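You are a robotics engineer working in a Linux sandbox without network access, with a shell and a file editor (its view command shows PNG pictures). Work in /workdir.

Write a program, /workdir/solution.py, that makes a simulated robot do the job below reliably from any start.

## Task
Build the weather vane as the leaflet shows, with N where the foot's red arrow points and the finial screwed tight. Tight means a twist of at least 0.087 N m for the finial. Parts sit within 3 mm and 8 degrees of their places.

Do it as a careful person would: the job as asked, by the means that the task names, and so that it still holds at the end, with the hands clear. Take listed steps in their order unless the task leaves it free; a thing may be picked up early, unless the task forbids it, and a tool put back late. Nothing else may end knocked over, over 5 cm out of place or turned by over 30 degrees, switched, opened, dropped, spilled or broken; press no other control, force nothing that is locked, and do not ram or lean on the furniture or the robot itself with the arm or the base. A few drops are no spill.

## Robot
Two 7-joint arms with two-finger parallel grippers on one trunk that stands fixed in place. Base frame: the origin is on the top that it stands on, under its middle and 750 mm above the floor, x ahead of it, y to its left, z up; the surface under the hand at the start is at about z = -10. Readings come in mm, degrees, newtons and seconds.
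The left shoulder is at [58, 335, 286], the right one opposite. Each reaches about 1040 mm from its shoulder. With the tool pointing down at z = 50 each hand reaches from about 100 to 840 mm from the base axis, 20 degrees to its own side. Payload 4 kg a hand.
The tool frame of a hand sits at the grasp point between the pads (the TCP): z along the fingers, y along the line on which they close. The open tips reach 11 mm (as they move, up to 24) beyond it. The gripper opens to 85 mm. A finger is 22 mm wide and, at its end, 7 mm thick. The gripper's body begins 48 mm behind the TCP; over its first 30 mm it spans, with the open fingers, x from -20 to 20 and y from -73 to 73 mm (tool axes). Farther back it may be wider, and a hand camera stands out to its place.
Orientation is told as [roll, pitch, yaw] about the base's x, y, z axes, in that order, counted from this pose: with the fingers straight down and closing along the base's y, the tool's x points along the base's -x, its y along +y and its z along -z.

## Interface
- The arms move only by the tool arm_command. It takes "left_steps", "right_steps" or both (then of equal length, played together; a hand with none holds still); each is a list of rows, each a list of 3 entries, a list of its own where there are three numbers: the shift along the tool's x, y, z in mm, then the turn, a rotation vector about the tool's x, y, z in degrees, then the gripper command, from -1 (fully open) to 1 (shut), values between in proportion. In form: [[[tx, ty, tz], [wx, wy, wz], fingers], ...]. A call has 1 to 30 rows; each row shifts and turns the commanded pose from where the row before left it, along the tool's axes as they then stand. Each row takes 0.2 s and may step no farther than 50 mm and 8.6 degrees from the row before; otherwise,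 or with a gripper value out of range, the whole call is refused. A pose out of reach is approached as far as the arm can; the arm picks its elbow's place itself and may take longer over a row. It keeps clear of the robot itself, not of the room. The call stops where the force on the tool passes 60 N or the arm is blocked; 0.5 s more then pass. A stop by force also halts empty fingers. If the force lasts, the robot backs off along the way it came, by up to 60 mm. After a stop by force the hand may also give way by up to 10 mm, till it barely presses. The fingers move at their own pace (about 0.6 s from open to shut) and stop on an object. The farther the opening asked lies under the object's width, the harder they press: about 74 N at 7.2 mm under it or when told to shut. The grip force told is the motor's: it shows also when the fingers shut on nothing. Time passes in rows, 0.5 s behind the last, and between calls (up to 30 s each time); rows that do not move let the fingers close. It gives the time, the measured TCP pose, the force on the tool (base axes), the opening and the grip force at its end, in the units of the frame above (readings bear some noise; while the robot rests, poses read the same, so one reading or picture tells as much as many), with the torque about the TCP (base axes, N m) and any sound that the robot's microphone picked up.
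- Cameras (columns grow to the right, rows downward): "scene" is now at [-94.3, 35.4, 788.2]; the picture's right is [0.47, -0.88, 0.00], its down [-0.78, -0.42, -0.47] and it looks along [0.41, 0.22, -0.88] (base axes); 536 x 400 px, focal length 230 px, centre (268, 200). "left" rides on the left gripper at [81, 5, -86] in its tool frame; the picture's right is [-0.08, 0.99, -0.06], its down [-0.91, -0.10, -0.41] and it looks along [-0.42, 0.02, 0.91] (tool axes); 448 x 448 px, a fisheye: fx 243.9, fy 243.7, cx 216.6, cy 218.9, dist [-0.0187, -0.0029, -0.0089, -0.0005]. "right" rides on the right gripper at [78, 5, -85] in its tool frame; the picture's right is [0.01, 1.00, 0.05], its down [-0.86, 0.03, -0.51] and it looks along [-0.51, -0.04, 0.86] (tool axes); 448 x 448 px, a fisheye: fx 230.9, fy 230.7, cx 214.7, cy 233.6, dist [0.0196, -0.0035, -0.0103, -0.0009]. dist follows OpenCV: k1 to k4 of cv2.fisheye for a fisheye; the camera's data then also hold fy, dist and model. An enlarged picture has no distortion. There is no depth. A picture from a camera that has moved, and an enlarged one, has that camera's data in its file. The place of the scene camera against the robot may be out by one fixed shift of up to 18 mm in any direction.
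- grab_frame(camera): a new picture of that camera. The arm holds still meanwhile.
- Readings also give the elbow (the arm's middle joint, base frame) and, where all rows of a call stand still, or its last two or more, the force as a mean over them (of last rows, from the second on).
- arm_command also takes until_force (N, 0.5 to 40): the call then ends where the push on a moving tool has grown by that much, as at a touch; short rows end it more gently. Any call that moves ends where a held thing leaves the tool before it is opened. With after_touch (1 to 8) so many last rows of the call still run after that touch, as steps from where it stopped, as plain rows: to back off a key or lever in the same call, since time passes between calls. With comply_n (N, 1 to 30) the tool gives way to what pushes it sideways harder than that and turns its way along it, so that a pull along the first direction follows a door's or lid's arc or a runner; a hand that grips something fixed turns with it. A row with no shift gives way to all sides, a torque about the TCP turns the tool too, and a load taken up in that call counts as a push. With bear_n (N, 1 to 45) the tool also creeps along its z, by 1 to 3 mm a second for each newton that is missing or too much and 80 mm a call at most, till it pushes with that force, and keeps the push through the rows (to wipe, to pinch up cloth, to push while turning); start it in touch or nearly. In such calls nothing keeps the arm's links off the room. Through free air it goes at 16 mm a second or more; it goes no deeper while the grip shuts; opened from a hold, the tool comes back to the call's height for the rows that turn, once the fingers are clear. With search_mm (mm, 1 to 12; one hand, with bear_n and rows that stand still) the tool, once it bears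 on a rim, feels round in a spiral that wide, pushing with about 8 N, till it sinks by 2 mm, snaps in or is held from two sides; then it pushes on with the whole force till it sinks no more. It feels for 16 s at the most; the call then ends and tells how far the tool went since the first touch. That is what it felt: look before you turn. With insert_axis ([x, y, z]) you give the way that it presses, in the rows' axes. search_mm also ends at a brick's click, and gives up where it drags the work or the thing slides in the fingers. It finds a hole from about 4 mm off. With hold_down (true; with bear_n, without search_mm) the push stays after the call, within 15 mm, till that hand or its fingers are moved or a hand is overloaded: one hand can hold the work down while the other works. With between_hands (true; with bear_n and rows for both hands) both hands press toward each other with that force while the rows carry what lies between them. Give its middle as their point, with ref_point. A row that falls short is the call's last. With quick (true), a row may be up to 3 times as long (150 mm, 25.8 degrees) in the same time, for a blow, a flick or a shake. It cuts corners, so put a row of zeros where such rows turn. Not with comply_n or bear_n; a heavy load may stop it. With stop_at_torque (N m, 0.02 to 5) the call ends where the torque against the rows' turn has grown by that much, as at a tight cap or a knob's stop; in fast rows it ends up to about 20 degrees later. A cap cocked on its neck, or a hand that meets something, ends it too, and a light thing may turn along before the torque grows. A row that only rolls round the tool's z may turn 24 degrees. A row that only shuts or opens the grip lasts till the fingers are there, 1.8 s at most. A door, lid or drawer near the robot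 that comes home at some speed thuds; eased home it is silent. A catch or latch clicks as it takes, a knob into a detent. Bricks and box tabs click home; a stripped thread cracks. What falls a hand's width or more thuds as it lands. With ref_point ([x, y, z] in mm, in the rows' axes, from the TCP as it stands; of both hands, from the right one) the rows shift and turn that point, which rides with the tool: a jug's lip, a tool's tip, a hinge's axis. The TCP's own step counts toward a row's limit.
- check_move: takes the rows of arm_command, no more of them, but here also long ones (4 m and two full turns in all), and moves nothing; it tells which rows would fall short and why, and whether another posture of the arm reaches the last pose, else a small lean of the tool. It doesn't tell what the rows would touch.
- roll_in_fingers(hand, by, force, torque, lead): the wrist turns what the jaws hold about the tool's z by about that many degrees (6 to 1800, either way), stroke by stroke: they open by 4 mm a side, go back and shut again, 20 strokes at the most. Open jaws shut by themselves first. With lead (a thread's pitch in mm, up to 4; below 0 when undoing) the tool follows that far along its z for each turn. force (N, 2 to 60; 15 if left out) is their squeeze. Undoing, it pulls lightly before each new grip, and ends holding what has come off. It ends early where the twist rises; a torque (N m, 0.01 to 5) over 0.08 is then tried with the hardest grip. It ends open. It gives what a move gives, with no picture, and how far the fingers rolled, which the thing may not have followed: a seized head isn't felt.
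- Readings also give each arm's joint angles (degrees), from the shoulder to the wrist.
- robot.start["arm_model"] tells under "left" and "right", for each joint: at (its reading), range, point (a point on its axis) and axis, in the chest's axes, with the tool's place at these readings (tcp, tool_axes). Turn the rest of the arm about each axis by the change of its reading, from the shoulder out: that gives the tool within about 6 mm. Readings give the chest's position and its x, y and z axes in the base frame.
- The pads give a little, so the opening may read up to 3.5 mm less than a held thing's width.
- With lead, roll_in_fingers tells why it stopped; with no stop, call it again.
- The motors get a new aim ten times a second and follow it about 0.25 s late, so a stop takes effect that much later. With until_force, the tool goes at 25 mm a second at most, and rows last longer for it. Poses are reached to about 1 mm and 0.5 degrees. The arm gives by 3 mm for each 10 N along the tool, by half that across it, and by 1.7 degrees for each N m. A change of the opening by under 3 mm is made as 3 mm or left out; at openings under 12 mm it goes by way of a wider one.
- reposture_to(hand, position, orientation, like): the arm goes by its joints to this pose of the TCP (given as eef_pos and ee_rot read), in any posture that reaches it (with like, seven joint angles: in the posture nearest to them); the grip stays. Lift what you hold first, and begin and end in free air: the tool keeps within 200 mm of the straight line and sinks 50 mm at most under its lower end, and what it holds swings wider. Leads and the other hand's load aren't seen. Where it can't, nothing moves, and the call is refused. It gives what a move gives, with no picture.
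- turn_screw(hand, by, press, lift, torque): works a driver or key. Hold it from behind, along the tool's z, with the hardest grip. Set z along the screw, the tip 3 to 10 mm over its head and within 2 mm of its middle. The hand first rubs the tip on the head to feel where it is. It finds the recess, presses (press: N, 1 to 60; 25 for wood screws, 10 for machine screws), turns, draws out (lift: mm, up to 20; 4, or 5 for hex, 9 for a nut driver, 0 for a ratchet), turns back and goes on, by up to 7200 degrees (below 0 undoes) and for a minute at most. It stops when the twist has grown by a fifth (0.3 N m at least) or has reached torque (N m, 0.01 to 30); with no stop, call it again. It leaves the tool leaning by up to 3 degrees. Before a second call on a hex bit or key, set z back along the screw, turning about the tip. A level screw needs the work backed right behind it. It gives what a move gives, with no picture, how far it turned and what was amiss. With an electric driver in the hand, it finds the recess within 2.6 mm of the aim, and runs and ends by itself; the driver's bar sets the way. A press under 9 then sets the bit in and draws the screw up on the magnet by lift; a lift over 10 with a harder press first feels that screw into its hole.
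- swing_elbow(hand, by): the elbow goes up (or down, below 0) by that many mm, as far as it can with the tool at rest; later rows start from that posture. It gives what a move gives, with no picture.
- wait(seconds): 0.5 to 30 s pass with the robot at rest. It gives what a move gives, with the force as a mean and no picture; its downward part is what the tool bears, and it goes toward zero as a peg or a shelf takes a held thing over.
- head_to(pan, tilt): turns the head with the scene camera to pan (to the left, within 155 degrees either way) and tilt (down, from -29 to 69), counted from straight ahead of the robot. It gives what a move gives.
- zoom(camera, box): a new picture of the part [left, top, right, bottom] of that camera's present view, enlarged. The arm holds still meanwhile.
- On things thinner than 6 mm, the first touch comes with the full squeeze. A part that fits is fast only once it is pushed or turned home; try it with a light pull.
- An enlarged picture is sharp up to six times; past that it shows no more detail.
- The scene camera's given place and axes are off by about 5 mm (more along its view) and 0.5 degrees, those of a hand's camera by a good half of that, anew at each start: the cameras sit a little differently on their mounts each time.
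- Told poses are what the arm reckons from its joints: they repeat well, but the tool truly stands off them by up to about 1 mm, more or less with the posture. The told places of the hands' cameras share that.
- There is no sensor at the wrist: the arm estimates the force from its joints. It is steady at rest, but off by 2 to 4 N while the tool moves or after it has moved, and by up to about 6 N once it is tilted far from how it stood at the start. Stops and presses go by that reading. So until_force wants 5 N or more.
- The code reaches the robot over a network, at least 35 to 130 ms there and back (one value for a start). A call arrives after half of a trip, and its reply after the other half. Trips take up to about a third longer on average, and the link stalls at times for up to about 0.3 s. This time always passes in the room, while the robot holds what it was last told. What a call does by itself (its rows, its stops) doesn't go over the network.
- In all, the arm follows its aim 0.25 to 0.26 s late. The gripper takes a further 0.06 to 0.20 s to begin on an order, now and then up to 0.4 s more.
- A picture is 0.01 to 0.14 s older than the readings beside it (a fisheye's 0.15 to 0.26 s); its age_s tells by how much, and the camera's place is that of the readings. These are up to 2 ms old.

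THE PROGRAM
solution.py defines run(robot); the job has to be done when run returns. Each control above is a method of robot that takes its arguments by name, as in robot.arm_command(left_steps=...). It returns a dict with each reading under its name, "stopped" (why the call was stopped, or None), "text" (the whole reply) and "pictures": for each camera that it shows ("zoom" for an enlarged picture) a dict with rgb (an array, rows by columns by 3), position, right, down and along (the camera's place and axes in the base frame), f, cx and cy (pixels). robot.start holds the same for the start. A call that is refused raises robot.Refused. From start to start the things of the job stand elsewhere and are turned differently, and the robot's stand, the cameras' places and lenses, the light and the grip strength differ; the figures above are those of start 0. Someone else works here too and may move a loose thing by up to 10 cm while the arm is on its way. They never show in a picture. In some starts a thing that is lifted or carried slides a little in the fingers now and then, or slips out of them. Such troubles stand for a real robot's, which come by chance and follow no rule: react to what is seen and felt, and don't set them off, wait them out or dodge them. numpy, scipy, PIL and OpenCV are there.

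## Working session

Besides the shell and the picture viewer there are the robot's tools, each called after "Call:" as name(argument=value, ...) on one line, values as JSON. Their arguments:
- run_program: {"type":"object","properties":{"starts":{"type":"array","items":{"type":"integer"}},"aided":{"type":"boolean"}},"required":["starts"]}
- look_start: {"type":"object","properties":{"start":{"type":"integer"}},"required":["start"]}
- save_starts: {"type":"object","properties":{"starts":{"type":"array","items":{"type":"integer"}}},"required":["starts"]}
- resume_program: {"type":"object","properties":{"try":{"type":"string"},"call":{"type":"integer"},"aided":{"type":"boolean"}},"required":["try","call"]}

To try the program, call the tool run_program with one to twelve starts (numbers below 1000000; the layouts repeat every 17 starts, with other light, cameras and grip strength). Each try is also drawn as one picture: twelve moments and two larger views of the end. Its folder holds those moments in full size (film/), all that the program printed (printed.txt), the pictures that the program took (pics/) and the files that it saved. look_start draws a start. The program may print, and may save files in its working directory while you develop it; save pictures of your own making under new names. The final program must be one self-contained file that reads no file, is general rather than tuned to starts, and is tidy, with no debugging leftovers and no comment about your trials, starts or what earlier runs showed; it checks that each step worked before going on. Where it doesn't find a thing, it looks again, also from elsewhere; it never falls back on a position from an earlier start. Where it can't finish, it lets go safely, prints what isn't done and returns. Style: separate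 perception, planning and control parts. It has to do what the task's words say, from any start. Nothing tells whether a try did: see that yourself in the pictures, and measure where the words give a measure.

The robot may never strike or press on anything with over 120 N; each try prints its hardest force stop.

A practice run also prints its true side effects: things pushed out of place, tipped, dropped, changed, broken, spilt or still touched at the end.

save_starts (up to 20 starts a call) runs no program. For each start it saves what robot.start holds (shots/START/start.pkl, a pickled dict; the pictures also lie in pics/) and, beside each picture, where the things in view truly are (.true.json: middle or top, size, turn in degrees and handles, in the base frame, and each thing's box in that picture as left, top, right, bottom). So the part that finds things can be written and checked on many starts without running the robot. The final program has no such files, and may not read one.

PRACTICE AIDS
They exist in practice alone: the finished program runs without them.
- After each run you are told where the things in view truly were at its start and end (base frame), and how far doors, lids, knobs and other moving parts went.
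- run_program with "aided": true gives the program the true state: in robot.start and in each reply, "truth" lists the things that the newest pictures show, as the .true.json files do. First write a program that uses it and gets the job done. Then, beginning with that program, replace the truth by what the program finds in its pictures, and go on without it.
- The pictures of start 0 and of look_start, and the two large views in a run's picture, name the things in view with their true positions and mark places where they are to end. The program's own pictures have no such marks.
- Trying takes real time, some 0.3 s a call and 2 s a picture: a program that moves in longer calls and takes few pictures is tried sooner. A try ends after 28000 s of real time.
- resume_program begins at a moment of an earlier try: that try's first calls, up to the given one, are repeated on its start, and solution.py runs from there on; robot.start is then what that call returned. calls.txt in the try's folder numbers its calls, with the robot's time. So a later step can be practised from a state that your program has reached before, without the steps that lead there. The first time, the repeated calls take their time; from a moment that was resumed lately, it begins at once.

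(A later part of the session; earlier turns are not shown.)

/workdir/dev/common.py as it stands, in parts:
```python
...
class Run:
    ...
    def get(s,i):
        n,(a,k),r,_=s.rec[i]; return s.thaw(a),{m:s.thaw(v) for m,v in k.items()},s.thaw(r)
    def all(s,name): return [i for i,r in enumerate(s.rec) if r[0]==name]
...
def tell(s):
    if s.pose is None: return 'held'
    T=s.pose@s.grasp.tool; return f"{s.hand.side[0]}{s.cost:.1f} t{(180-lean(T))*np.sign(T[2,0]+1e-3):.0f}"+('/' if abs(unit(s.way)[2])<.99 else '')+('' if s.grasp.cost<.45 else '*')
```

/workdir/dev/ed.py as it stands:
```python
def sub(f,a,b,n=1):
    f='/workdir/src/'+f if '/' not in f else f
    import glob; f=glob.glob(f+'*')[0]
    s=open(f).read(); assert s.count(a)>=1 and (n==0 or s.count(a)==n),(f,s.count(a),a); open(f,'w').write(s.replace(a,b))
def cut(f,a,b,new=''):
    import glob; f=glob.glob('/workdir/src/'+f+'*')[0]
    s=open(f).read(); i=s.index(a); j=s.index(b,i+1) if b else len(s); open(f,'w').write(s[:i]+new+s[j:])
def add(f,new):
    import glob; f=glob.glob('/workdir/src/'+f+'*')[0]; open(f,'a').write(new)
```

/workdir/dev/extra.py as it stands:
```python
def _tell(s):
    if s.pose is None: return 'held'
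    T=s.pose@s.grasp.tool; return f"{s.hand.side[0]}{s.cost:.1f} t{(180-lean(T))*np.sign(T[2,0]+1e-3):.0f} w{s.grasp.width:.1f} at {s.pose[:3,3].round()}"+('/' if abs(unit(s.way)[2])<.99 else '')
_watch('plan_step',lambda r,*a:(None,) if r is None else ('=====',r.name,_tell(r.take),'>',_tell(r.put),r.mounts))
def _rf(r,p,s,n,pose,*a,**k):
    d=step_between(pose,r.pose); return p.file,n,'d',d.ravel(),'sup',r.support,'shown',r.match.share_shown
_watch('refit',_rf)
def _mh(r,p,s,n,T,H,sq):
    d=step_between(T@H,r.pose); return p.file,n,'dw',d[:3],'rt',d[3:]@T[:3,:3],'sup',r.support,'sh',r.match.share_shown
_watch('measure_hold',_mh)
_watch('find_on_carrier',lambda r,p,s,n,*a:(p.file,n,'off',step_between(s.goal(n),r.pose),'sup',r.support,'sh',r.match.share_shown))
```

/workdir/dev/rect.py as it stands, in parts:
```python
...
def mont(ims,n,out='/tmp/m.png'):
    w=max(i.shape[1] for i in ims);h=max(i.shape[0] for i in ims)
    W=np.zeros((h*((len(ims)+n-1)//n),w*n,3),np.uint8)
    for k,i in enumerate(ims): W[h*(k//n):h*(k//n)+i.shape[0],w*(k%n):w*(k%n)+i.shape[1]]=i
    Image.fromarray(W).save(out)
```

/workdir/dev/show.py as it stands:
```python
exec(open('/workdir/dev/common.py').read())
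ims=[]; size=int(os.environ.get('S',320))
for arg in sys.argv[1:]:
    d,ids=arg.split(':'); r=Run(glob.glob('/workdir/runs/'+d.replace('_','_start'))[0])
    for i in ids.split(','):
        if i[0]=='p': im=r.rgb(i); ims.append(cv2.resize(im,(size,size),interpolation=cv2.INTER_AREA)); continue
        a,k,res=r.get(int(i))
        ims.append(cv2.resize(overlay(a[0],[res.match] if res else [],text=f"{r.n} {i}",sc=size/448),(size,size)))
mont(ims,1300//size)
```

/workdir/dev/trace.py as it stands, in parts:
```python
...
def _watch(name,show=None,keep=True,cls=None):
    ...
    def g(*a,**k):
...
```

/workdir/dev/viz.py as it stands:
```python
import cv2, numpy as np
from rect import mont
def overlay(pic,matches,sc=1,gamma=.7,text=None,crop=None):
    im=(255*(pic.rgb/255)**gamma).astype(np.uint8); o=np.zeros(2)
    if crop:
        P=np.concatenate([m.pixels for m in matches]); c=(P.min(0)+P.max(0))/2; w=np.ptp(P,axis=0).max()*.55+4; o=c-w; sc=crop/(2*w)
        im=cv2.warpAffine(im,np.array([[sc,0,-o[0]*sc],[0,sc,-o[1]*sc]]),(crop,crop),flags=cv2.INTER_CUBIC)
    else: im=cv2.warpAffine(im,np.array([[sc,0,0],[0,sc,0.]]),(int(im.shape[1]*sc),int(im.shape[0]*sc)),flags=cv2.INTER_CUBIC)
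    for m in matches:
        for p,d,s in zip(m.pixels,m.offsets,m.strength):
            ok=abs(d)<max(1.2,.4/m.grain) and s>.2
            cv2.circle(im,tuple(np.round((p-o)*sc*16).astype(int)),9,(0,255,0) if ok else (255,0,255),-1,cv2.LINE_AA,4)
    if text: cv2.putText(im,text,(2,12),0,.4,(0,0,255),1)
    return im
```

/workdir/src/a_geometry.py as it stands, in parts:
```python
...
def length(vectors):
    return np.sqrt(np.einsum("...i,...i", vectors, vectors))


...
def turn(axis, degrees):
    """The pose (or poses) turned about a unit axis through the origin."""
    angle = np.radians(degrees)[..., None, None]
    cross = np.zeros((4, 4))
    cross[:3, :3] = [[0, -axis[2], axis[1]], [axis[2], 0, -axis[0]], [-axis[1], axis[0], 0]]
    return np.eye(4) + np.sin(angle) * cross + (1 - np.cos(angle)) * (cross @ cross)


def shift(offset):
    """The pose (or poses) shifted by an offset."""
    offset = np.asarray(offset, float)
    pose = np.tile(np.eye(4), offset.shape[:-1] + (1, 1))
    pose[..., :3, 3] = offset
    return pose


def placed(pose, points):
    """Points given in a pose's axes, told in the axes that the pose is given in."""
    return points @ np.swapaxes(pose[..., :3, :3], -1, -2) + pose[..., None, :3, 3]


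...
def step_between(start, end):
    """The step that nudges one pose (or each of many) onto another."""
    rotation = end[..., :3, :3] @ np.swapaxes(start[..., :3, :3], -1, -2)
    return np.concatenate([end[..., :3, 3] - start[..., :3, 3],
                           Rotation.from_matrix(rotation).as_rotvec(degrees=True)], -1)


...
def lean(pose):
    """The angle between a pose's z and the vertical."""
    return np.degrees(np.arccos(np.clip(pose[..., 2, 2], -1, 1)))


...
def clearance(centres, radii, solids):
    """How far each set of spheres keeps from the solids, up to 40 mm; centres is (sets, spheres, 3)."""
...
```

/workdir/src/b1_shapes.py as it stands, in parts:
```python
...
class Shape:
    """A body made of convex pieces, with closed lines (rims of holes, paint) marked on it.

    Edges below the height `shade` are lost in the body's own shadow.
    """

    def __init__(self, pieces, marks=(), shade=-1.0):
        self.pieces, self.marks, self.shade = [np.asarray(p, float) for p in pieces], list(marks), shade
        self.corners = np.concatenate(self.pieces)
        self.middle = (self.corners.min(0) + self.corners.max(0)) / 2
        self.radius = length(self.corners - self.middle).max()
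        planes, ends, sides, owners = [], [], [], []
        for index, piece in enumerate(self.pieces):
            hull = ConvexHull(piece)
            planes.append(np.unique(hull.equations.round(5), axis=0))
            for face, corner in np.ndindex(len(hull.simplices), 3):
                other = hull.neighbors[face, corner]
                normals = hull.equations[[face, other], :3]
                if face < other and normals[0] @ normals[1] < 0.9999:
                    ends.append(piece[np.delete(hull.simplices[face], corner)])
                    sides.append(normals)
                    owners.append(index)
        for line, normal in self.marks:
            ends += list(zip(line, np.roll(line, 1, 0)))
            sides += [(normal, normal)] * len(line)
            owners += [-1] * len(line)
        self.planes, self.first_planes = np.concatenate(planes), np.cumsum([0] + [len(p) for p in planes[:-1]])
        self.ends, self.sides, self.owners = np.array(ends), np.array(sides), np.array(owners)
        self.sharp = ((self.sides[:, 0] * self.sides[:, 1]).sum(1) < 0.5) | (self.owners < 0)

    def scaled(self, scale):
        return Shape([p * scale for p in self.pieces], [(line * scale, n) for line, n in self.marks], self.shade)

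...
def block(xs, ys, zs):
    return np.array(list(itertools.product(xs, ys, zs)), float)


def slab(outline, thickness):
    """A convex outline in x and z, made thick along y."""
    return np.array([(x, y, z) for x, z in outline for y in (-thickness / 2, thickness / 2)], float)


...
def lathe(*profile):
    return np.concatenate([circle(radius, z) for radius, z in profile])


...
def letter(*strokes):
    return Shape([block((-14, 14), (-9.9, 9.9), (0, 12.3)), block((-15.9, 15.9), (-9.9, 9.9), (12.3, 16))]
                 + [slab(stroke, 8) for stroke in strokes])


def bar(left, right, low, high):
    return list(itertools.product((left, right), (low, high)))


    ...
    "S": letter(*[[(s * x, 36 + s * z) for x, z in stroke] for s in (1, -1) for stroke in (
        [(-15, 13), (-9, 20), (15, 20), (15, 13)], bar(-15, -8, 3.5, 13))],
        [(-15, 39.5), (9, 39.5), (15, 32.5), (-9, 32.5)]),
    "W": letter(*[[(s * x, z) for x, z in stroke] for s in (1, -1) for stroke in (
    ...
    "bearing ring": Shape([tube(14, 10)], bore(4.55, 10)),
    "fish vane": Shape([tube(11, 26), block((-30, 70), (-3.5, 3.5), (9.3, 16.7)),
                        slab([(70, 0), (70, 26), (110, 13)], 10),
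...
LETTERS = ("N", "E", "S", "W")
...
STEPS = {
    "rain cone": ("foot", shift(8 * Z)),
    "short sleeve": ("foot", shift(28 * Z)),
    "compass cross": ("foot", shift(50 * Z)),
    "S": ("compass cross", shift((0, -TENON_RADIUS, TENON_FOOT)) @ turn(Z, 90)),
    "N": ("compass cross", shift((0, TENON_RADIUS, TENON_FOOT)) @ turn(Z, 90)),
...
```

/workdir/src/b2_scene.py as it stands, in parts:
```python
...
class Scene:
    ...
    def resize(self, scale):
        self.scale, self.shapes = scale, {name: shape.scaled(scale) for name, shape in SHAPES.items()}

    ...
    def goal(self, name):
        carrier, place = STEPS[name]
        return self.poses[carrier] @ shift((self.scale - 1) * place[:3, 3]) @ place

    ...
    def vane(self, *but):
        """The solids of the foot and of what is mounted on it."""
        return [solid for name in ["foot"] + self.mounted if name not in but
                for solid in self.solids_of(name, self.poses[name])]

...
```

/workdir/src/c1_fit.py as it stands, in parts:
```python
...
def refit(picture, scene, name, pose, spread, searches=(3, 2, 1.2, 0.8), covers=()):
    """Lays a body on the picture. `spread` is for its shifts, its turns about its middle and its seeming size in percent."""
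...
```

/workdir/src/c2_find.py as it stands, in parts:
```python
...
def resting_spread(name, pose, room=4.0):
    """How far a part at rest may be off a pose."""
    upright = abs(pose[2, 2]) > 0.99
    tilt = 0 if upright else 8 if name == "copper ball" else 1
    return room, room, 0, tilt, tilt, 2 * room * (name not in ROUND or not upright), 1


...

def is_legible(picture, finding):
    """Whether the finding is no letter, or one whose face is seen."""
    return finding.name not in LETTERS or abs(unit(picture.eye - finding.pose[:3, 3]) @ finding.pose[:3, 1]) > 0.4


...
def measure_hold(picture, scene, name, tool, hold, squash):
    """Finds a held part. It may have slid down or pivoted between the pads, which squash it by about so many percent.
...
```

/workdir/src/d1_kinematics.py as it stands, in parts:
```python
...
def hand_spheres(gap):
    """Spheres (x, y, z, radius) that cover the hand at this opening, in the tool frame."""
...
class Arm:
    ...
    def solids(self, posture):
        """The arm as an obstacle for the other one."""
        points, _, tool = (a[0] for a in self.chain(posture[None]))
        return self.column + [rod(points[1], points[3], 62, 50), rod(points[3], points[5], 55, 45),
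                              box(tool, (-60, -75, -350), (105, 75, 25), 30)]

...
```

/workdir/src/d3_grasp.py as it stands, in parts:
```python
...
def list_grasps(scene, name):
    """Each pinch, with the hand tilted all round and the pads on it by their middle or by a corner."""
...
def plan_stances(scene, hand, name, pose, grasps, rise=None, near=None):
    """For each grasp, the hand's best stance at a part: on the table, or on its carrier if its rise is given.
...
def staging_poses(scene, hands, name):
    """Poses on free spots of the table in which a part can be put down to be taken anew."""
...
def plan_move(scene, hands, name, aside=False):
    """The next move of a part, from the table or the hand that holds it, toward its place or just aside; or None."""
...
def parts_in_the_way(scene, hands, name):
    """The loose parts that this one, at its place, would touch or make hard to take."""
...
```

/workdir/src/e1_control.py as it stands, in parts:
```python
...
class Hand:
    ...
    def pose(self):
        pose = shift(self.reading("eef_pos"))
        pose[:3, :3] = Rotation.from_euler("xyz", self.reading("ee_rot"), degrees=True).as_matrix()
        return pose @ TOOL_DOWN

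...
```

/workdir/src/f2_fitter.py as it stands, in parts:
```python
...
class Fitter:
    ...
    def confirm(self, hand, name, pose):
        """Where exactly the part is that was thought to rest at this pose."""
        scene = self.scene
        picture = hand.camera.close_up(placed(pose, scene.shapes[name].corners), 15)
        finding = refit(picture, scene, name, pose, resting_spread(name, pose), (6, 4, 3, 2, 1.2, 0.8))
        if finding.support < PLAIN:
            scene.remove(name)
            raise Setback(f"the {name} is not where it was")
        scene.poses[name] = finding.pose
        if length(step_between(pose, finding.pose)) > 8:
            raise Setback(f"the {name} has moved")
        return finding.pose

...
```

```bash
cd /workdir && W=170 dev/lg 030_start134 "===== S" | grep -vE "identify|no way th|astray|left its" | head -34; grep -E "identify.* E " runs/030_start124/log.txt | cut -c1-170; ls runs/030_start124/film runs/030_start134/film | tr '\n' ' '
```

```text
[239] plan_step#116 ===== S r3.0 t9 w8.2 at [328. 57. 0.] > r0.9 t9 w8.2 at [229. 264. 62.] True
[240]  r 1 [182.2 -328.4 846.3] F [-2.4 -1.3 -3.6] gap 24.40 0.20  
[249]  r 1 [328.6 54.3 136.1] F [0.2 0.5 0.7] gap 24.40 0.00  
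[250] refit#117 p80 S d [ 0.1 -1.9 0. 0. 0. 0.2] sup 0.80 sh 1.00
[251]  r 11 u10 [328.6 52.5 84.3] F [-0.3 0.1 1.0] gap 24.40 0.10  
[252] refit#118 p81 S d [ 0.4 -0.1 0. 0. 0. -0.1] sup 0.76 sh 1.00
[253]  r 6 u10 [328.3 51.9 56.6] F [0.2 0.1 0.4] gap 24.40 0.00  
[254]  r 1 [328.2 51.9 56.7] F [0.0 0.2 0.6] gap 8.40 92.50  
[256]  r 17 u20 [328.6 51.5 135.9] F [0.5 0.6 -0.9] gap 8.40 92.90  
[257] measure_hold#119 p82 S dw [ 0.5 -0.5 0. ] rt [-0. -2.4 0. ] sup 0.81 sh 0.62
[257] plan_step#120 ===== S held > r3.0 t11 w8.2 at [229. 264. 62.] True
[261]  r 1 [225.9 266.5 154.1] F [0.0 -0.6 -2.3] gap 8.40 92.70  
[262] measure_hold#121 p83 S dw [ 1. -0.7 -12. ] rt [0. 2. 0.] sup 0.84 sh 0.64
[262] refit#122 p83 compass cross d [-0.2 -0. 0. 0. 0. 0. ] sup 0.45 sh 0.03
[263]  r 1 [226.3 265.1 165.7] F [-0.9 -1.6 -2.2] gap 8.40 92.50  
[264]  r 11 u10 [227.3 265.4 131.4] F [0.3 -0.4 0.6] gap 8.40 93.10 TOUCH 
[264] left [0.2 0.3 1.6] rise 11.31
[265]  r 1 [227.3 265.4 131.3] F [0.2 -0.7 -0.1] gap 20.40 0.10  
[266]  r 7 u20 [227.4 265.6 166.3] F [-0.1 -1.0 -0.8] gap 20.40 0.10  
[269] find_on_carrier#123 p84 S off [ 0.9 -0.4 -3.9 -0.1 -0.1 3.6] sup 0.21 sh 0.94
[270] find_on_carrier#124 p85 S off [ 2. -0.1 7.4 -0. 0. -0. ] sup 0.23 sh 1.00
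[274] find_on_carrier#125 p86 S off [-1.2 -0.4 0.9 -0.1 -0. 0.9] sup 0.22 sh 1.00
[275] find_on_carrier#126 p87 S off [-1. -0.2 0.8 -0.1 -0.1 0.7] sup 0.24 sh 1.00
[278] find_on_carrier#127 p88 S off [-1.3 0.8 -4.3 0.3 0.2 -3.2] sup 0.25 sh 0.99
[279] find_on_carrier#128 p89 S off [-1.4 1.4 -3.6 0.2 0.1 -1.5] sup 0.26 sh 0.98
[287] find_on_carrier#129 p90 S off [ 0.4 2.5 -2.3 -0.1 -0.5 -2.6] sup 0.27 sh 0.97
[288] find_on_carrier#130 p91 S off [ 0.3 2.4 -2.4 -0. -0.4 -2.3] sup 0.25 sh 0.97
[291] find_on_carrier#131 p92 S off [-0.4 1.8 -2.3 -0.3 -0.1 -2. ] sup 0.25 sh 0.97
[292] find_on_carrier#132 p93 S off [ 0.4 2.5 -2.3 -0.1 -0.4 -2.3] sup 0.26 sh 0.97
[295] find_on_carrier#133 p94 S off [-0. -0. -2.8 0.2 0. 3. ] sup 0.26 sh 0.93
[296] find_on_carrier#134 p95 S off [ 0.8 1.4 -2.1 0.1 -0.1 -0.1] sup 0.26 sh 0.96
[299] find_on_carrier#135 p96 S off [-1.7 1.6 -2.7 0.2 0.1 1.9] sup 0.29 sh 0.99
[300] find_on_carrier#136 p97 S off [-1.1 1.7 -2.2 0.2 0.1 0.4] sup 0.27 sh 1.00
[303] find_on_carrier#137 p98 S off [ 0.7 0.5 0.6 0.1 -0.3 1.6] sup 0.33 sh 1.00
[85 t149 r104] identify#33 0.3s p29 [ 275.3 -350.5 -9.5] E [ 282.2 -351.4 -9.5] yaw -129.97 lean 0.00 sup 0.85 shown 1.00
[91 t149 r113] identify#45 1.0s p35 [ 297.8 -359.5 -9.5] E [ 282.4 -351.3 -9.5] yaw -130.02 lean 0.00 sup 0.84 shown 1.00
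[100 t167 r125] identify#54 0.3s p40 [ 258.9 -332. -9.5] E [ 282.2 -351.7 -9.5] yaw -129.65 lean 0.00 sup 0.86 shown 1.00
[357 t668 r571] identify#181 0.6s p116 [ 315.3 -311.6 -9.5] E [ 296.3 -329. 7.9] yaw 65.27 lean 91.23 sup 0.85 shown 1.00
[360 t668 r575] identify#187 0.5s p119 [ -37.2 -260.6 -9.5] E [ -41.1 -287.7 -9.5] yaw -175.45 lean 0.00 sup 0.32 shown 1.00
[364 t668 r581] identify#195 0.8s p123 [ 330.3 -316.1 -9.5] E [ 296.3 -329.1 7.9] yaw 62.72 lean 91.28 sup 0.85 shown 1.00
[367 t668 r586] identify#201 0.6s p126 [-83.7 -65.6 -9.5] E [-96.7 -86.7 3.5] yaw -164.78 lean 98.45 sup 0.30 shown 1.00
[372 t682 r594] identify#205 1.6s p128 [ 329.1 -317.4 -9.5] E [ 296.7 -329.5 7.9] yaw 45.67 lean 91.13 sup 0.91 shown 1.00
runs/030_start124/film: 00_0s.png 01_32s.png 02_80s.png 03_121s.png 04_175s.png 05_246s.png 06_381s.png 07_527s.png 08_651s.png 09_767s.png 10_946s.png 11_1099s.png  runs/030_start134/film: 00_0s.png 01_30s.png 02_65s.png 03_105s.png 04_149s.png 05_212s.png 06_268s.png 07_380s.png 08_535s.png 09_658s.png 10_770s.png 11_889s.png 
```

```bash
cd /workdir && S=325 python3 dev/show.py 030_134:121,123,125,129 030_124:181,195,205,210
```

```text
(no output)
```

View /tmp/m.png

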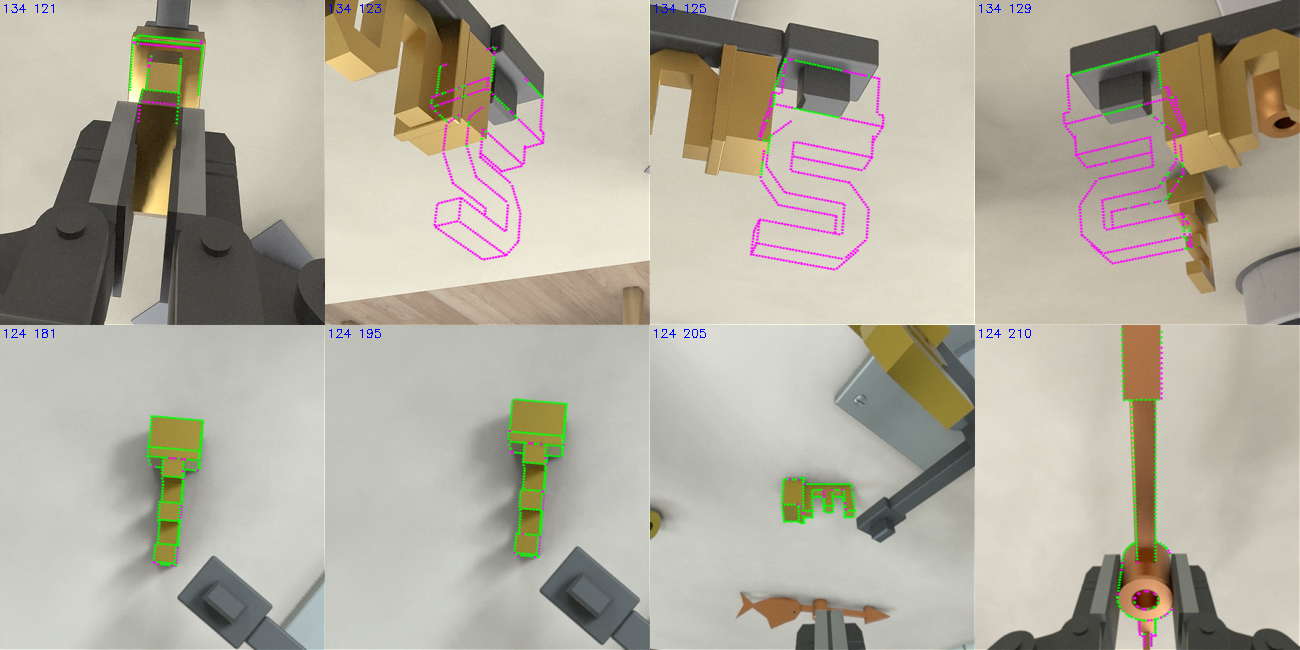

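```bash
cd /workdir && grep -E "identify.* S " runs/030_start134/log.txt | head -4 | cut -c1-170; cat > /tmp/p.py <<'E'
exec(open('/workdir/dev/common.py').read())
r=Run('/workdir/runs/030_start134'); ims=[]
for i in (117,118,119):
    a,k,res=r.get(i); ims.append(cv2.resize(overlay(a[0],[res.match]),(430,430)))
mont(ims,3)
E
python3 /tmp/p.py; grep -h "measure_hold" runs/0{26,27,30}*/log.txt | awk -F'dw' '{split($2,a,"]"); n=split(a[1],b," "); if (b[n]+0<-1) print}' | sed -E 's/ t[0-9]+ r[0-9]+//' | cut -c1-150;  grep -h "measure_hold" runs/0{26,27,30}*/log.txt | wc -l
```

```text
[89 t140 r116] identify#49 0.7s p37 [339.2 147.3 0.3] S [326. 185.8 57.9] yaw 46.57 lean 180.00 sup 0.33 shown 0.51
[113 t194 r151] identify#60 0.3s p45 [334.8 62.2 0.3] S [328.1 55.2 0.3] yaw 115.06 lean 0.00 sup 0.90 shown 1.00
[126 t206 r174] identify#82 0.3s p56 [301.6 45.9 0.3] S [327.8 56.6 0.3] yaw 114.82 lean 0.00 sup 0.92 shown 1.00
[320 t594 r501] identify#152 0.6s p108 [542. 631. 0.3] S [532.1 632.9 12.8] yaw 128.68 lean 98.51 sup 0.49 shown 0.50
[256] measure_hold#106 0.2s p74 N dw [-0.4 0.3 -3. ] rt [ 0. 0.1 -0. ] sup 0.93 sh 0.49
[358] measure_hold#136 0.1s p93 long sleeve dw [-0.9 0.6 -9. ] rt [-0. 3.9 -0. ] sup 0.92 sh 0.78
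[389] measure_hold#146 0.2s p99 bearing ring dw [ 0.9 0.5 -9. ] rt [ 0. -0. 0.] sup 0.95 sh 0.93
[256] measure_hold#119 0.2s p80 N dw [ 0.6 0. -3. ] rt [-0. 1.1 -0. ] sup 0.92 sh 0.53
[276] measure_hold#125 0.1s p84 W dw [-0.1 -0.6 -9. ] rt [ 0. -0. -0.] sup 0.94 sh 0.32
[409] measure_hold#174 0.3s p114 fish vane dw [ 0.6 0.2 -6. ] rt [ 0. -0. -0.1] sup 0.66 sh 0.59
[181] measure_hold#92 0.1s p62 short sleeve dw [ -0.2 1.2 -11.9] rt [0. 6.4 0. ] sup 0.95 sh 0.84
[249] measure_hold#111 0.1s p74 S dw [-0. -0.3 -3. ] rt [-0. 0. 0.] sup 0.70 sh 0.16
[271] measure_hold#119 0.2s p79 N dw [-0.4 -0.2 -3. ] rt [-0. 0.1 -0. ] sup 0.92 sh 0.65
[283] measure_hold#125 0.3s p84 N dw [ 0.2 -0. -3. ] rt [ 0. -0.7 0. ] sup 0.91 sh 0.51
[504] measure_hold#211 0.1s p139 finial dw [-0.2 -1.2 -1.3] rt [0. 3.5 0. ] sup 0.81 sh 0.79
[256] measure_hold#121 0.6s p81 S dw [-0.2 0.1 -3. ] rt [-0. 0. 0.] sup 0.97 sh 0.89
[307] measure_hold#137 0.2s p91 W dw [ 0.9 0.3 -6. ] rt [0. 1.9 0. ] sup 0.91 sh 0.68
[396] measure_hold#163 0.3s p108 long sleeve dw [ 0.3 0.1 -3. ] rt [ 0. -0. 0.] sup 0.86 sh 0.86
[361] measure_hold#160 0.2s p104 bearing ring dw [ 0.1 -1.3 -3. ] rt [-0. -0. -0.] sup 0.95 sh 0.83
[459] measure_hold#182 0.2s p120 fish vane dw [-0.2 0.4 -3. ] rt [ 0. -0. -0.] sup 0.84 sh 0.59
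[348] measure_hold#157 0.2s p101 E dw [ 0.1 0.7 -3. ] rt [-0. 0. 0.] sup 0.83 sh 0.63
[421] measure_hold#190 0.3s p121 copper ball dw [ 0.2 0.3 -12. ] rt [ 0. -0. 0.] sup 0.79 sh 0.91
[427] measure_hold#192 0.5s p123 copper ball dw [ 0.1 -0.1 -3. ] rt [0. 0. 0.] sup 0.79 sh 0.91
[330] measure_hold#141 0.1s p93 W dw [ -0.4 -1.7 -11.9] rt [-0. 4. -0.] sup 0.91 sh 0.50
[462] measure_hold#196 0.3s p119 finial dw [-0.3 -0.5 -9. ] rt [-0. 0. 0.] sup 0.38 sh 0.62
[468] measure_hold#198 0.1s p120 finial dw [-0.1 -0.2 -9. ] rt [-0. -0. 0.] sup 0.45 sh 0.78
[269] measure_hold#115 0.5s p81 long sleeve dw [-0.2 0.1 -3. ] rt [0. 0.1 0. ] sup 0.91 sh 0.70
[445] measure_hold#191 0.1s p121 long sleeve dw [-0.3 -0.1 -3. ] rt [0. 0. 0.] sup 0.93 sh 0.84
[266] measure_hold#154 0.2s p100 S dw [-0.8 -0.2 -9. ] rt [ 0. 0. -0.] sup 0.86 sh 0.65
[274] measure_hold#156 0.2s p101 S dw [ 0.3 0.4 -3. ] rt [ 0. -0. 0.] sup 0.82 sh 0.64
[276] measure_hold#145 0.4s p93 compass cross dw [ 0.2 0.6 -3. ] rt [0. 0. 0.] sup 0.95 sh 0.52
[332] measure_hold#165 0.4s p106 compass cross dw [ 0.1 0.4 -6. ] rt [-0.1 0. 0.1] sup 0.90 sh 0.41
[387] measure_hold#181 0.2s p117 N dw [ 1. -0.2 -3. ] rt [ 0. -0. -0.] sup 0.88 sh 0.71
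[504] measure_hold#220 0.1s p141 bearing ring dw [ 1. 1.3 -3. ] rt [ 0. -0. 0.] sup 0.93 sh 0.83
[262] measure_hold#121 0.3s p83 S dw [ 1. -0.7 -12. ] rt [0. 2. 0.] sup 0.84 sh 0.64
670
```

View /tmp/m.png

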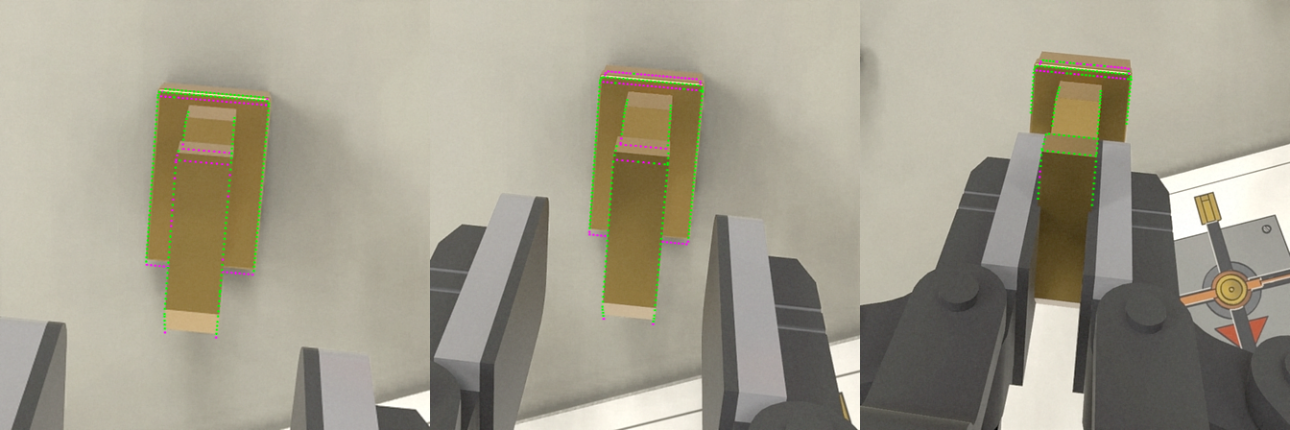

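```bash
cd /workdir && cat > /tmp/p.py <<'E'
exec(open('/workdir/dev/common.py').read())
r=Run('/workdir/runs/030_start124')
(sc,hs,n),k,res=r.get(206)
t=time.time(); print(list(parts_in_the_way(sc,hs,n))); m=plan_move(sc,hs,n); print(m and (m.cost,tell(m.take),tell(m.put),m.mounts,lean(m.put.pose)),time.time()-t)
from copy import copy
later=copy(sc); later.poses={**sc.poses,n:sc.goal(n)}; later.mounted=sc.mounted+[n]
for s in (sc,later):
    p='fish vane'; print(min(st.cost for h in hs for st in plan_stances(s,h,p,s.poses[p],list_grasps(s,p))))
G=list_grasps(sc,n)
for h in hs: print([tell(s) for s in plan_stances(sc,h,n,sc.poses[n],G) if s.pose is not None][:30])
print([(p[:3,3].round(),lean(p).round()) for p in staging_poses(sc,hs,n)][::7])
E
python3 /tmp/p.py
```

```text
[]
None 0.5761644840240479
0.3742598910824221
0.3742598910824221
[]
[]
[(array([365.,  73., -10.]), np.float64(0.0)), (array([365.,  73., -10.]), np.float64(0.0)), (array([245., 153., -10.]), np.float64(0.0)), (array([245., 153., -10.]), np.float64(0.0))]
```

```bash
cd /workdir && cat > /tmp/p.py <<'E'
exec(open('/workdir/dev/common.py').read())
r=Run('/workdir/runs/030_start124')
(sc,hs,n),k,res=r.get(206)
print(n,sc.poses[n],sc.mounted,len(staging_poses(sc,hs,n)))
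G=list_grasps(sc,n); T=np.array([sc.poses[n]@g.tool for g in G]); ok=(abs(T[:,2,1])<.2)&(T[:,2,2]<.05); print(len(G),ok.sum(),T[:3,2,1])
for i in np.flatnonzero(ok)[::3]:
    sp=hand_spheres(24); c=placed(T[i],sp[:,:3]); f=sp[:,3]<7
    print(lean(T[i]).round(),(c[:,2]-sp[:,3]-sc.table).min().round(1),clearance(c[None,f],sp[f,3],sc.vane(n)),clearance(c[None,~f],sp[~f,3],sc.vane(n)),clearance(c[None],sp[:,3],sc.solids(n,'foot',*sc.mounted)))
E
python3 /tmp/p.py
```

```text
E [[   0.01    0.76    0.65  296.73]
 [   0.01   -0.65    0.76 -329.52]
 [   1.     -0.     -0.02    7.85]
 [   0.      0.      0.      1.  ]] ['rain cone', 'short sleeve', 'compass cross', 'S', 'N', 'W'] 28
534 28 [-0.  0. -0.]
154.0 2.5 [17.11] [10.02] [40.]
179.0 5.7 [13.] [-2.67] [40.]
152.0 2.4 [13.94] [-12.] [40.]
125.0 1.8 [14.16] [-11.68] [40.]
98.0 -28.3 [20.79] [-19.89] [-16.47]
98.0 -74.1 [20.79] [-9.57] [-16.47]
125.0 -10.3 [14.16] [-13.96] [40.]
152.0 2.4 [13.94] [-12.] [40.]
179.0 5.7 [13.] [-2.67] [40.]
154.0 2.5 [17.11] [10.02] [40.]
```

```bash
cd /workdir && cp -r src /tmp/src_old && cat > /tmp/e.py <<'E'
import sys; sys.path.insert(0,'/workdir/dev')
from ed import *
sub('b1','''    Edges below the height `shade` are lost in the body's own shadow.
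    """

    def __init__(self, pieces, marks=(), shade=-1.0):
        self.pieces, self.marks, self.shade = [np.asarray(p, float) for p in pieces], list(marks), shade
''','''    An edge shows where its faces meet at over `crease` degrees; below the height `shade` it is lost in shadow.
    """

    def __init__(self, pieces, marks=(), shade=-1.0, crease=60.0):
        self.pieces, self.marks = [np.asarray(piece, float) for piece in pieces], list(marks)
        self.shade, self.crease = shade, crease
''')
sub('b1','''.sum(1) < 0.5) | (self.owners < 0)''','''.sum(1) < np.cos(np.radians(crease))) | (self.owners < 0)''')
sub('b1','''        return Shape([p * scale for p in self.pieces], [(line * scale, n) for line, n in self.marks], self.shade)''',
'''        return Shape([piece * scale for piece in self.pieces], [(line * scale, normal) for line, normal in self.marks],
                     self.shade, self.crease)''')
sub('b1','''+ [slab(stroke, 8) for stroke in strokes])''','''+ [slab(stroke, 8) for stroke in strokes], crease=35)''')
sub('b1','''        [(-15, 13), (-9, 20), (15, 20), (15, 13)], bar(-15, -8, 3.5, 13))],
        [(-15, 39.5), (9, 39.5), (15, 32.5), (-9, 32.5)]),''','''        [(-8, -3.5), (-9, -3.5), (-15, 3.5), (-15, 13), (-9, 20), (-8, 20)], bar(-8, 15, 13, 20))],
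        bar(-8, 8, 32.5, 39.5)),''')
sub('c2','''def is_legible(''','''def find_again(picture, scene, name, pose):
    """Finds a part that rests about at this pose. Fits start all round it, for one edge may be taken for the next."""
    starts = [pose] + list(shift(turn(Z, np.arange(0, 360, 60))[:, :3, 0] * 3) @ pose)
    searches = [(6, 4, 3, 2, 1.2, 0.8)] + [(2, 2, 1.2, 0.8)] * 6
    return max((refit(picture, scene, name, start, resting_spread(name, pose), search)
                for start, search in zip(starts, searches)), key=lambda finding: finding.support)


def is_legible(''')
sub('f2','''refit(picture, scene, name, pose, resting_spread(name, pose), (6, 4, 3, 2, 1.2, 0.8))''','find_again(picture, scene, name, pose)')
E
python3 /tmp/e.py; cat >> dev/extra.py <<'E'
_watch('find_again',_rf)
E
cat > /tmp/p.py <<'E'
exec(open('/workdir/dev/common.py').read())
o=[];H=[]
for d in sorted(glob.glob('/workdir/runs/02[67]_*')+glob.glob('/workdir/runs/030_*'))[int(sys.argv[1])::2]:
    r=Run(d)
    for i in r.all('refit'):
        a,k,res=r.get(i)
        if 'covers' in k or res.support<.6: continue
        f=find_again(*a[:4]); e=length((f.pose-res.pose)[:3,3]); o.append((f.name,f.support,e))
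        if e>.8 or f.support<.72: print(r.n,i,f.name,round(res.support,2),round(f.support,2),e.round(1))
for n in STEPS: print(n,np.percentile([x[1] for x in o if x[0]==n],[0,10,50]),end=';')
E
python3 /tmp/p.py 0 > /tmp/a.txt & python3 /tmp/p.py 1; wait; echo; cat /tmp/a.txt
```

```text
16 171 fish vane 0.65 0.7 0.1
107 109 S 0.82 0.86 1.3
134 117 S 0.8 0.83 0.9
134 118 S 0.76 0.9 1.3
rain cone [0.88 0.91 0.95];short sleeve [0.84 0.87 0.9 ];compass cross [0.79 0.84 0.89];S [0.83 0.87 0.93];N [0.85 0.9  0.95];W [0.8  0.88 0.95];E [0.85 0.88 0.92];copper ball [0.91 0.95 0.96];long sleeve [0.87 0.88 0.93];bearing ring [0.88 0.89 0.91];fish vane [0.7  0.75 0.88];finial [0.88 0.91 0.95];
111 178 copper ball 0.73 0.58 0.0
111 179 copper ball 0.79 0.68 0.1
111 216 copper ball 0.77 0.61 0.0
111 217 copper ball 0.75 0.58 0.0
rain cone [0.86 0.9  0.94];short sleeve [0.8  0.87 0.9 ];compass cross [0.79 0.85 0.91];S [0.83 0.87 0.92];N [0.87 0.88 0.94];W [0.86 0.9  0.96];E [0.81 0.89 0.95];copper ball [0.58 0.65 0.97];long sleeve [0.85 0.89 0.93];bearing ring [0.82 0.89 0.93];fish vane [0.74 0.8  0.85];finial [0.87 0.93 0.95];
```

```bash
cd /workdir && cat > /tmp/p.py <<'E'
exec(open('/workdir/dev/common.py').read())
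ims=[]
for d,I in (('030_start134',(117,118)),('026_start16',(171,)),('030_start124',(209,))):
    r=Run('/workdir/runs/'+d)
    for i in I:
        a,k,res=r.get(i); f=find_again(*a[:4]); print(f.pose[:3,3]); ims.append(cv2.resize(overlay(a[0],[f.match]),(448,448)))
mont(ims,2)
E
python3 /tmp/p.py; grep calibrate runs/030_start134/log.txt | tail -1 | cut -c1-420
```

```text
[327.51  55.51   0.26]
[327.74  55.77   0.26]
[ 443.97 -291.4    -3.16]
[ 502.34 -459.06   -9.54]
[72 t134 r87] calibrate#20 1.4s [292.5 202.9 0.3] -133.73 1.0286 {'left': [2.79, -0.76, -1.0, -0.05, -0.01, -0.27], 'right': [1.53, 0.59, -4.83, 0.31, -0.07, 0.14]} [0.68, 0.91, 0.85, 0.86, 0.75, 0.94, 0.69, 0.8, 0.92, 0.95, 0.89, 0.94, 0.95, 0.93, 0.86, 0.89, 0.87, 0.88] offs [0.1 0.2 0.1 0.1 0.2 0.1 0.2 0.2 0.3 0.4 0.5 0.3 0. 0.1 0.3 0.2 0.2 0.3]
```

View /tmp/m.png

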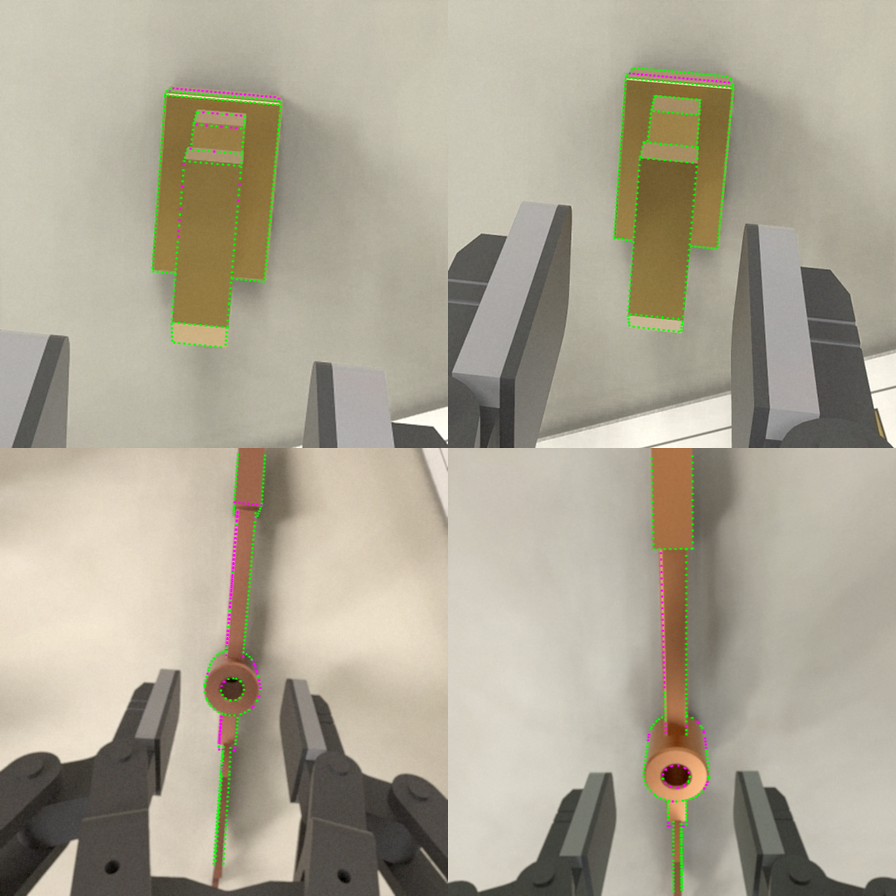

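```bash
cd /workdir && cat > /tmp/e.py <<'E'
import sys; sys.path.insert(0,'/workdir/dev')
from ed import *
sub('b1','block((-30, 70), (-3.5, 3.5), (9.3, 16.7)),','lathe((3.55, -30), (3.55, 70))[:, ::-1] + 13 * Z,')
E
python3 /tmp/e.py; cat > /tmp/p.py <<'E'
exec(open('/workdir/dev/common.py').read())
o=[];F=[]
for d in sorted(glob.glob('/workdir/runs/02[67]_*')+glob.glob('/workdir/runs/030_*'))[int(sys.argv[1])::2]:
    r=Run(d)
    for i in r.all('refit'):
        if r.rec[i][1][0][2]=='fish vane': a,k,res=r.get(i); F.append(find_again(*a[:4]).support)
    for i in r.all('measure_hold'):
        if r.rec[i][1][0][2] not in LETTERS+('fish vane',): continue
        a,k,res=r.get(i)
        f=measure_hold(*a); e=length((f.pose-res.pose)[:3,3]); o.append((f.name,f.support,e)); d0=step_between(a[3]@a[4],res.pose); d1=step_between(a[3]@a[4],f.pose)
        if e>.8 or f.support<.72: print(r.n,i,f.name,round(res.support,2),d0[:3].round(1),round(f.support,2),d1[:3].round(1),length(d1[3:]).round(1))
for n in LETTERS+('fish vane',): print(n,np.percentile([x[1] for x in o if x[0]==n],[0,10,50]),end=';')
print(np.percentile(F,[0,10,50]))
E
python3 /tmp/p.py 0 > /tmp/a.txt & python3 /tmp/p.py 1; wait; cat /tmp/a.txt
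```

```text
16 174 fish vane 0.66 [ 0.6  0.2 -6. ] 0.61 [ 0.1  0.1 -0. ] 0.1
103 121 S 0.97 [-0.2  0.1 -3. ] 0.93 [-0.3  0.1  0. ] 0.1
107 188 fish vane 0.8 [-0.6 -0.1 -0. ] 0.6 [-0.6  0.  -0. ] 0.1
114 184 fish vane 0.74 [ 0.5 -0.3 -0. ] 0.64 [ 0.8 -0.4  0. ] 0.7
126 251 fish vane 0.74 [-0.3  0.3  0. ] 0.71 [-0.3  0.3  0. ] 0.0
131 181 fish vane 0.7 [-0.5  0.3 -0. ] 0.6 [-0.2  0.2  0. ] 0.0
131 183 fish vane 0.56 [-0.5 -0.9  0. ] 0.49 [-0.2 -0.3  0. ] 0.1
131 185 fish vane 0.39 [-0.7 -1.1  0.1] 0.39 [-0.5 -1.1  0. ] 2.7
131 186 fish vane 0.48 [-0.7 -1.1  0.1] 0.39 [-0.4  0.3  0. ] 0.1
134 119 S 0.81 [ 0.5 -0.5  0. ] 0.84 [-0.5  1.7 -0. ] 0.1
134 121 S 0.84 [  1.   -0.7 -12. ] 0.82 [ 1.2 -1.3 -9. ] 1.6
N [0.77 0.82 0.89];E [0.79 0.83 0.89];S [0.81 0.84 0.92];W [0.77 0.81 0.86];fish vane [0.39 0.5  0.75];[0.71 0.75 0.86]
2 111 S 0.7 [-0.  -0.3 -3. ] 0.69 [-0.  -0.2 -3. ] 0.0
2 119 N 0.92 [-0.4 -0.2 -3. ] 0.86 [ 1.2 -0.2  0. ] 0.1
2 173 fish vane 0.85 [ 0.  -0.4  0.1] 0.53 [0.6 0.3 0. ] 0.1
2 175 fish vane 0.24 [-0.2  0.5  0. ] 0.34 [  1.6  -0.1 -12. ] 0.0
106 130 W 0.92 [-0.2  0.6  0. ] 0.84 [-0.2 -0.4 -0. ] 0.0
11 142 W 0.74 [-0.8  0.1  0. ] 0.66 [-0.7  0.4  0. ] 0.1
124 154 S 0.86 [-0.8 -0.2 -9. ] 0.83 [ -0.3  -0.2 -12. ] 0.1
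132 232 fish vane 0.33 [-0.5 -0.   0. ] 0.34 [-0.4 -0.1  0. ] 0.0
N [0.83 0.86 0.88];E [0.74 0.81 0.86];S [0.69 0.83 0.87];W [0.66 0.81 0.91];fish vane [0.34 0.73 0.81];[0.72 0.81 0.86]
```

```bash
cd /workdir && cat > dev/mh.py <<'E'
exec(open('/workdir/dev/common.py').read())
ims=[]; size=int(os.environ.get('S',325))
for arg in sys.argv[1:]:
    d,ids=arg.split(':'); r=Run(glob.glob('/workdir/runs/'+d.replace('_','_start'))[0])
    for i in map(int,ids.split(',')):
        a,k,res=r.get(i); f=globals()[r.rec[i][0]](*a,**k)
        ims.append(cv2.resize(overlay(a[0],[f.match] if f else [],text=f"{r.n} {i} {f and f.support:.2f}",sc=size/448),(size,size)))
mont(ims,1300//size)
E
python3 dev/mh.py 030_134:119,121 026_2:173,175 027_107:188 030_131:181,185 030_132:232;  W=150 dev/lg 030_start131 "===== fish" | grep -vE "identify|no way th|astray|left its" | sed -n '9,28p'
```

```text
[461]  l 6 u10 [176.3 -202.2 22.8] F [0.9 0.3 1.2] gap 38.70 0.10  
[462]  l 1 [176.3 -202.4 24.0] F [1.5 -0.3 0.2] gap 23.10 53.50  
[464]  l 16 u20 [176.4 -202.7 103.6] F [-0.5 -1.9 -2.7] gap 23.10 53.40  
[465] measure_hold#181 p115 fish vane dw [-0.5 0.3 -0. ] rt [-0. -0.9 0. ] sup 0.70 sh 0.55
[465] plan_step#182 ===== fish vane held > l2.2 t1 w22.9 at [279. -23. 154.] True
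[468]  l 1 [278.7 -22.5 250.7] F [-1.2 -0.7 -2.3] gap 23.10 53.70  
[469] measure_hold#183 p116 fish vane dw [-0.5 -0.9 0. ] rt [0. 1.4 0.1] sup 0.56 sh 0.54
[469] refit#184 p116 foot d [-0.2 -0.1 -0. 0. 0. 0. ] sup 0.83 sh 0.57
[470]  l 1 [278.8 -22.9 251.0] F [-0.8 -1.9 -2.9] gap 23.10 53.40  
[471]  l 19 u10 [278.1 -23.2 191.6] F [-1.4 -3.5 -0.4] gap 23.10 53.60 TOUCH 
[471] left [-0.8 -0.7 5.7] rise 39.89
[472]  l 8 {'bear_n': 15 'search_mm': 4} [278.2 -24.7 191.3] F [-1.6 0.7 5.7] gap 23.10 53.60  
[473] measure_hold#185 p117 fish vane dw [-0.7 -1.1 0.1] rt [0. 2.9 0.1] sup 0.39 sh 0.53
[473] left [-0.3 -1.2 5.4]
[474]  l 4 u10 [278.1 -24.5 191.4] F [-0.4 -0.3 -3.4] gap 23.10 54.20 TOUCH 
[474] left [-0.4 -1. 5.5] rise 39.89
[475]  l 8 {'bear_n': 15 'search_mm': 4} [277.8 -23.3 191.2] F [0.7 -1.1 -3.4] gap 23.10 53.70 it sank and bears again or is held from two sides 
[476] measure_hold#186 p118 fish vane dw [-0.7 -1.1 0.1] rt [0. 2.9 0.1] sup 0.48 sh 0.53
[476] left [-0.7 -0.5 5.3]
[477]  l 1 [277.8 -23.3 191.2] F [0.6 -1.0 -0.8] gap 35.60 0.00  
```

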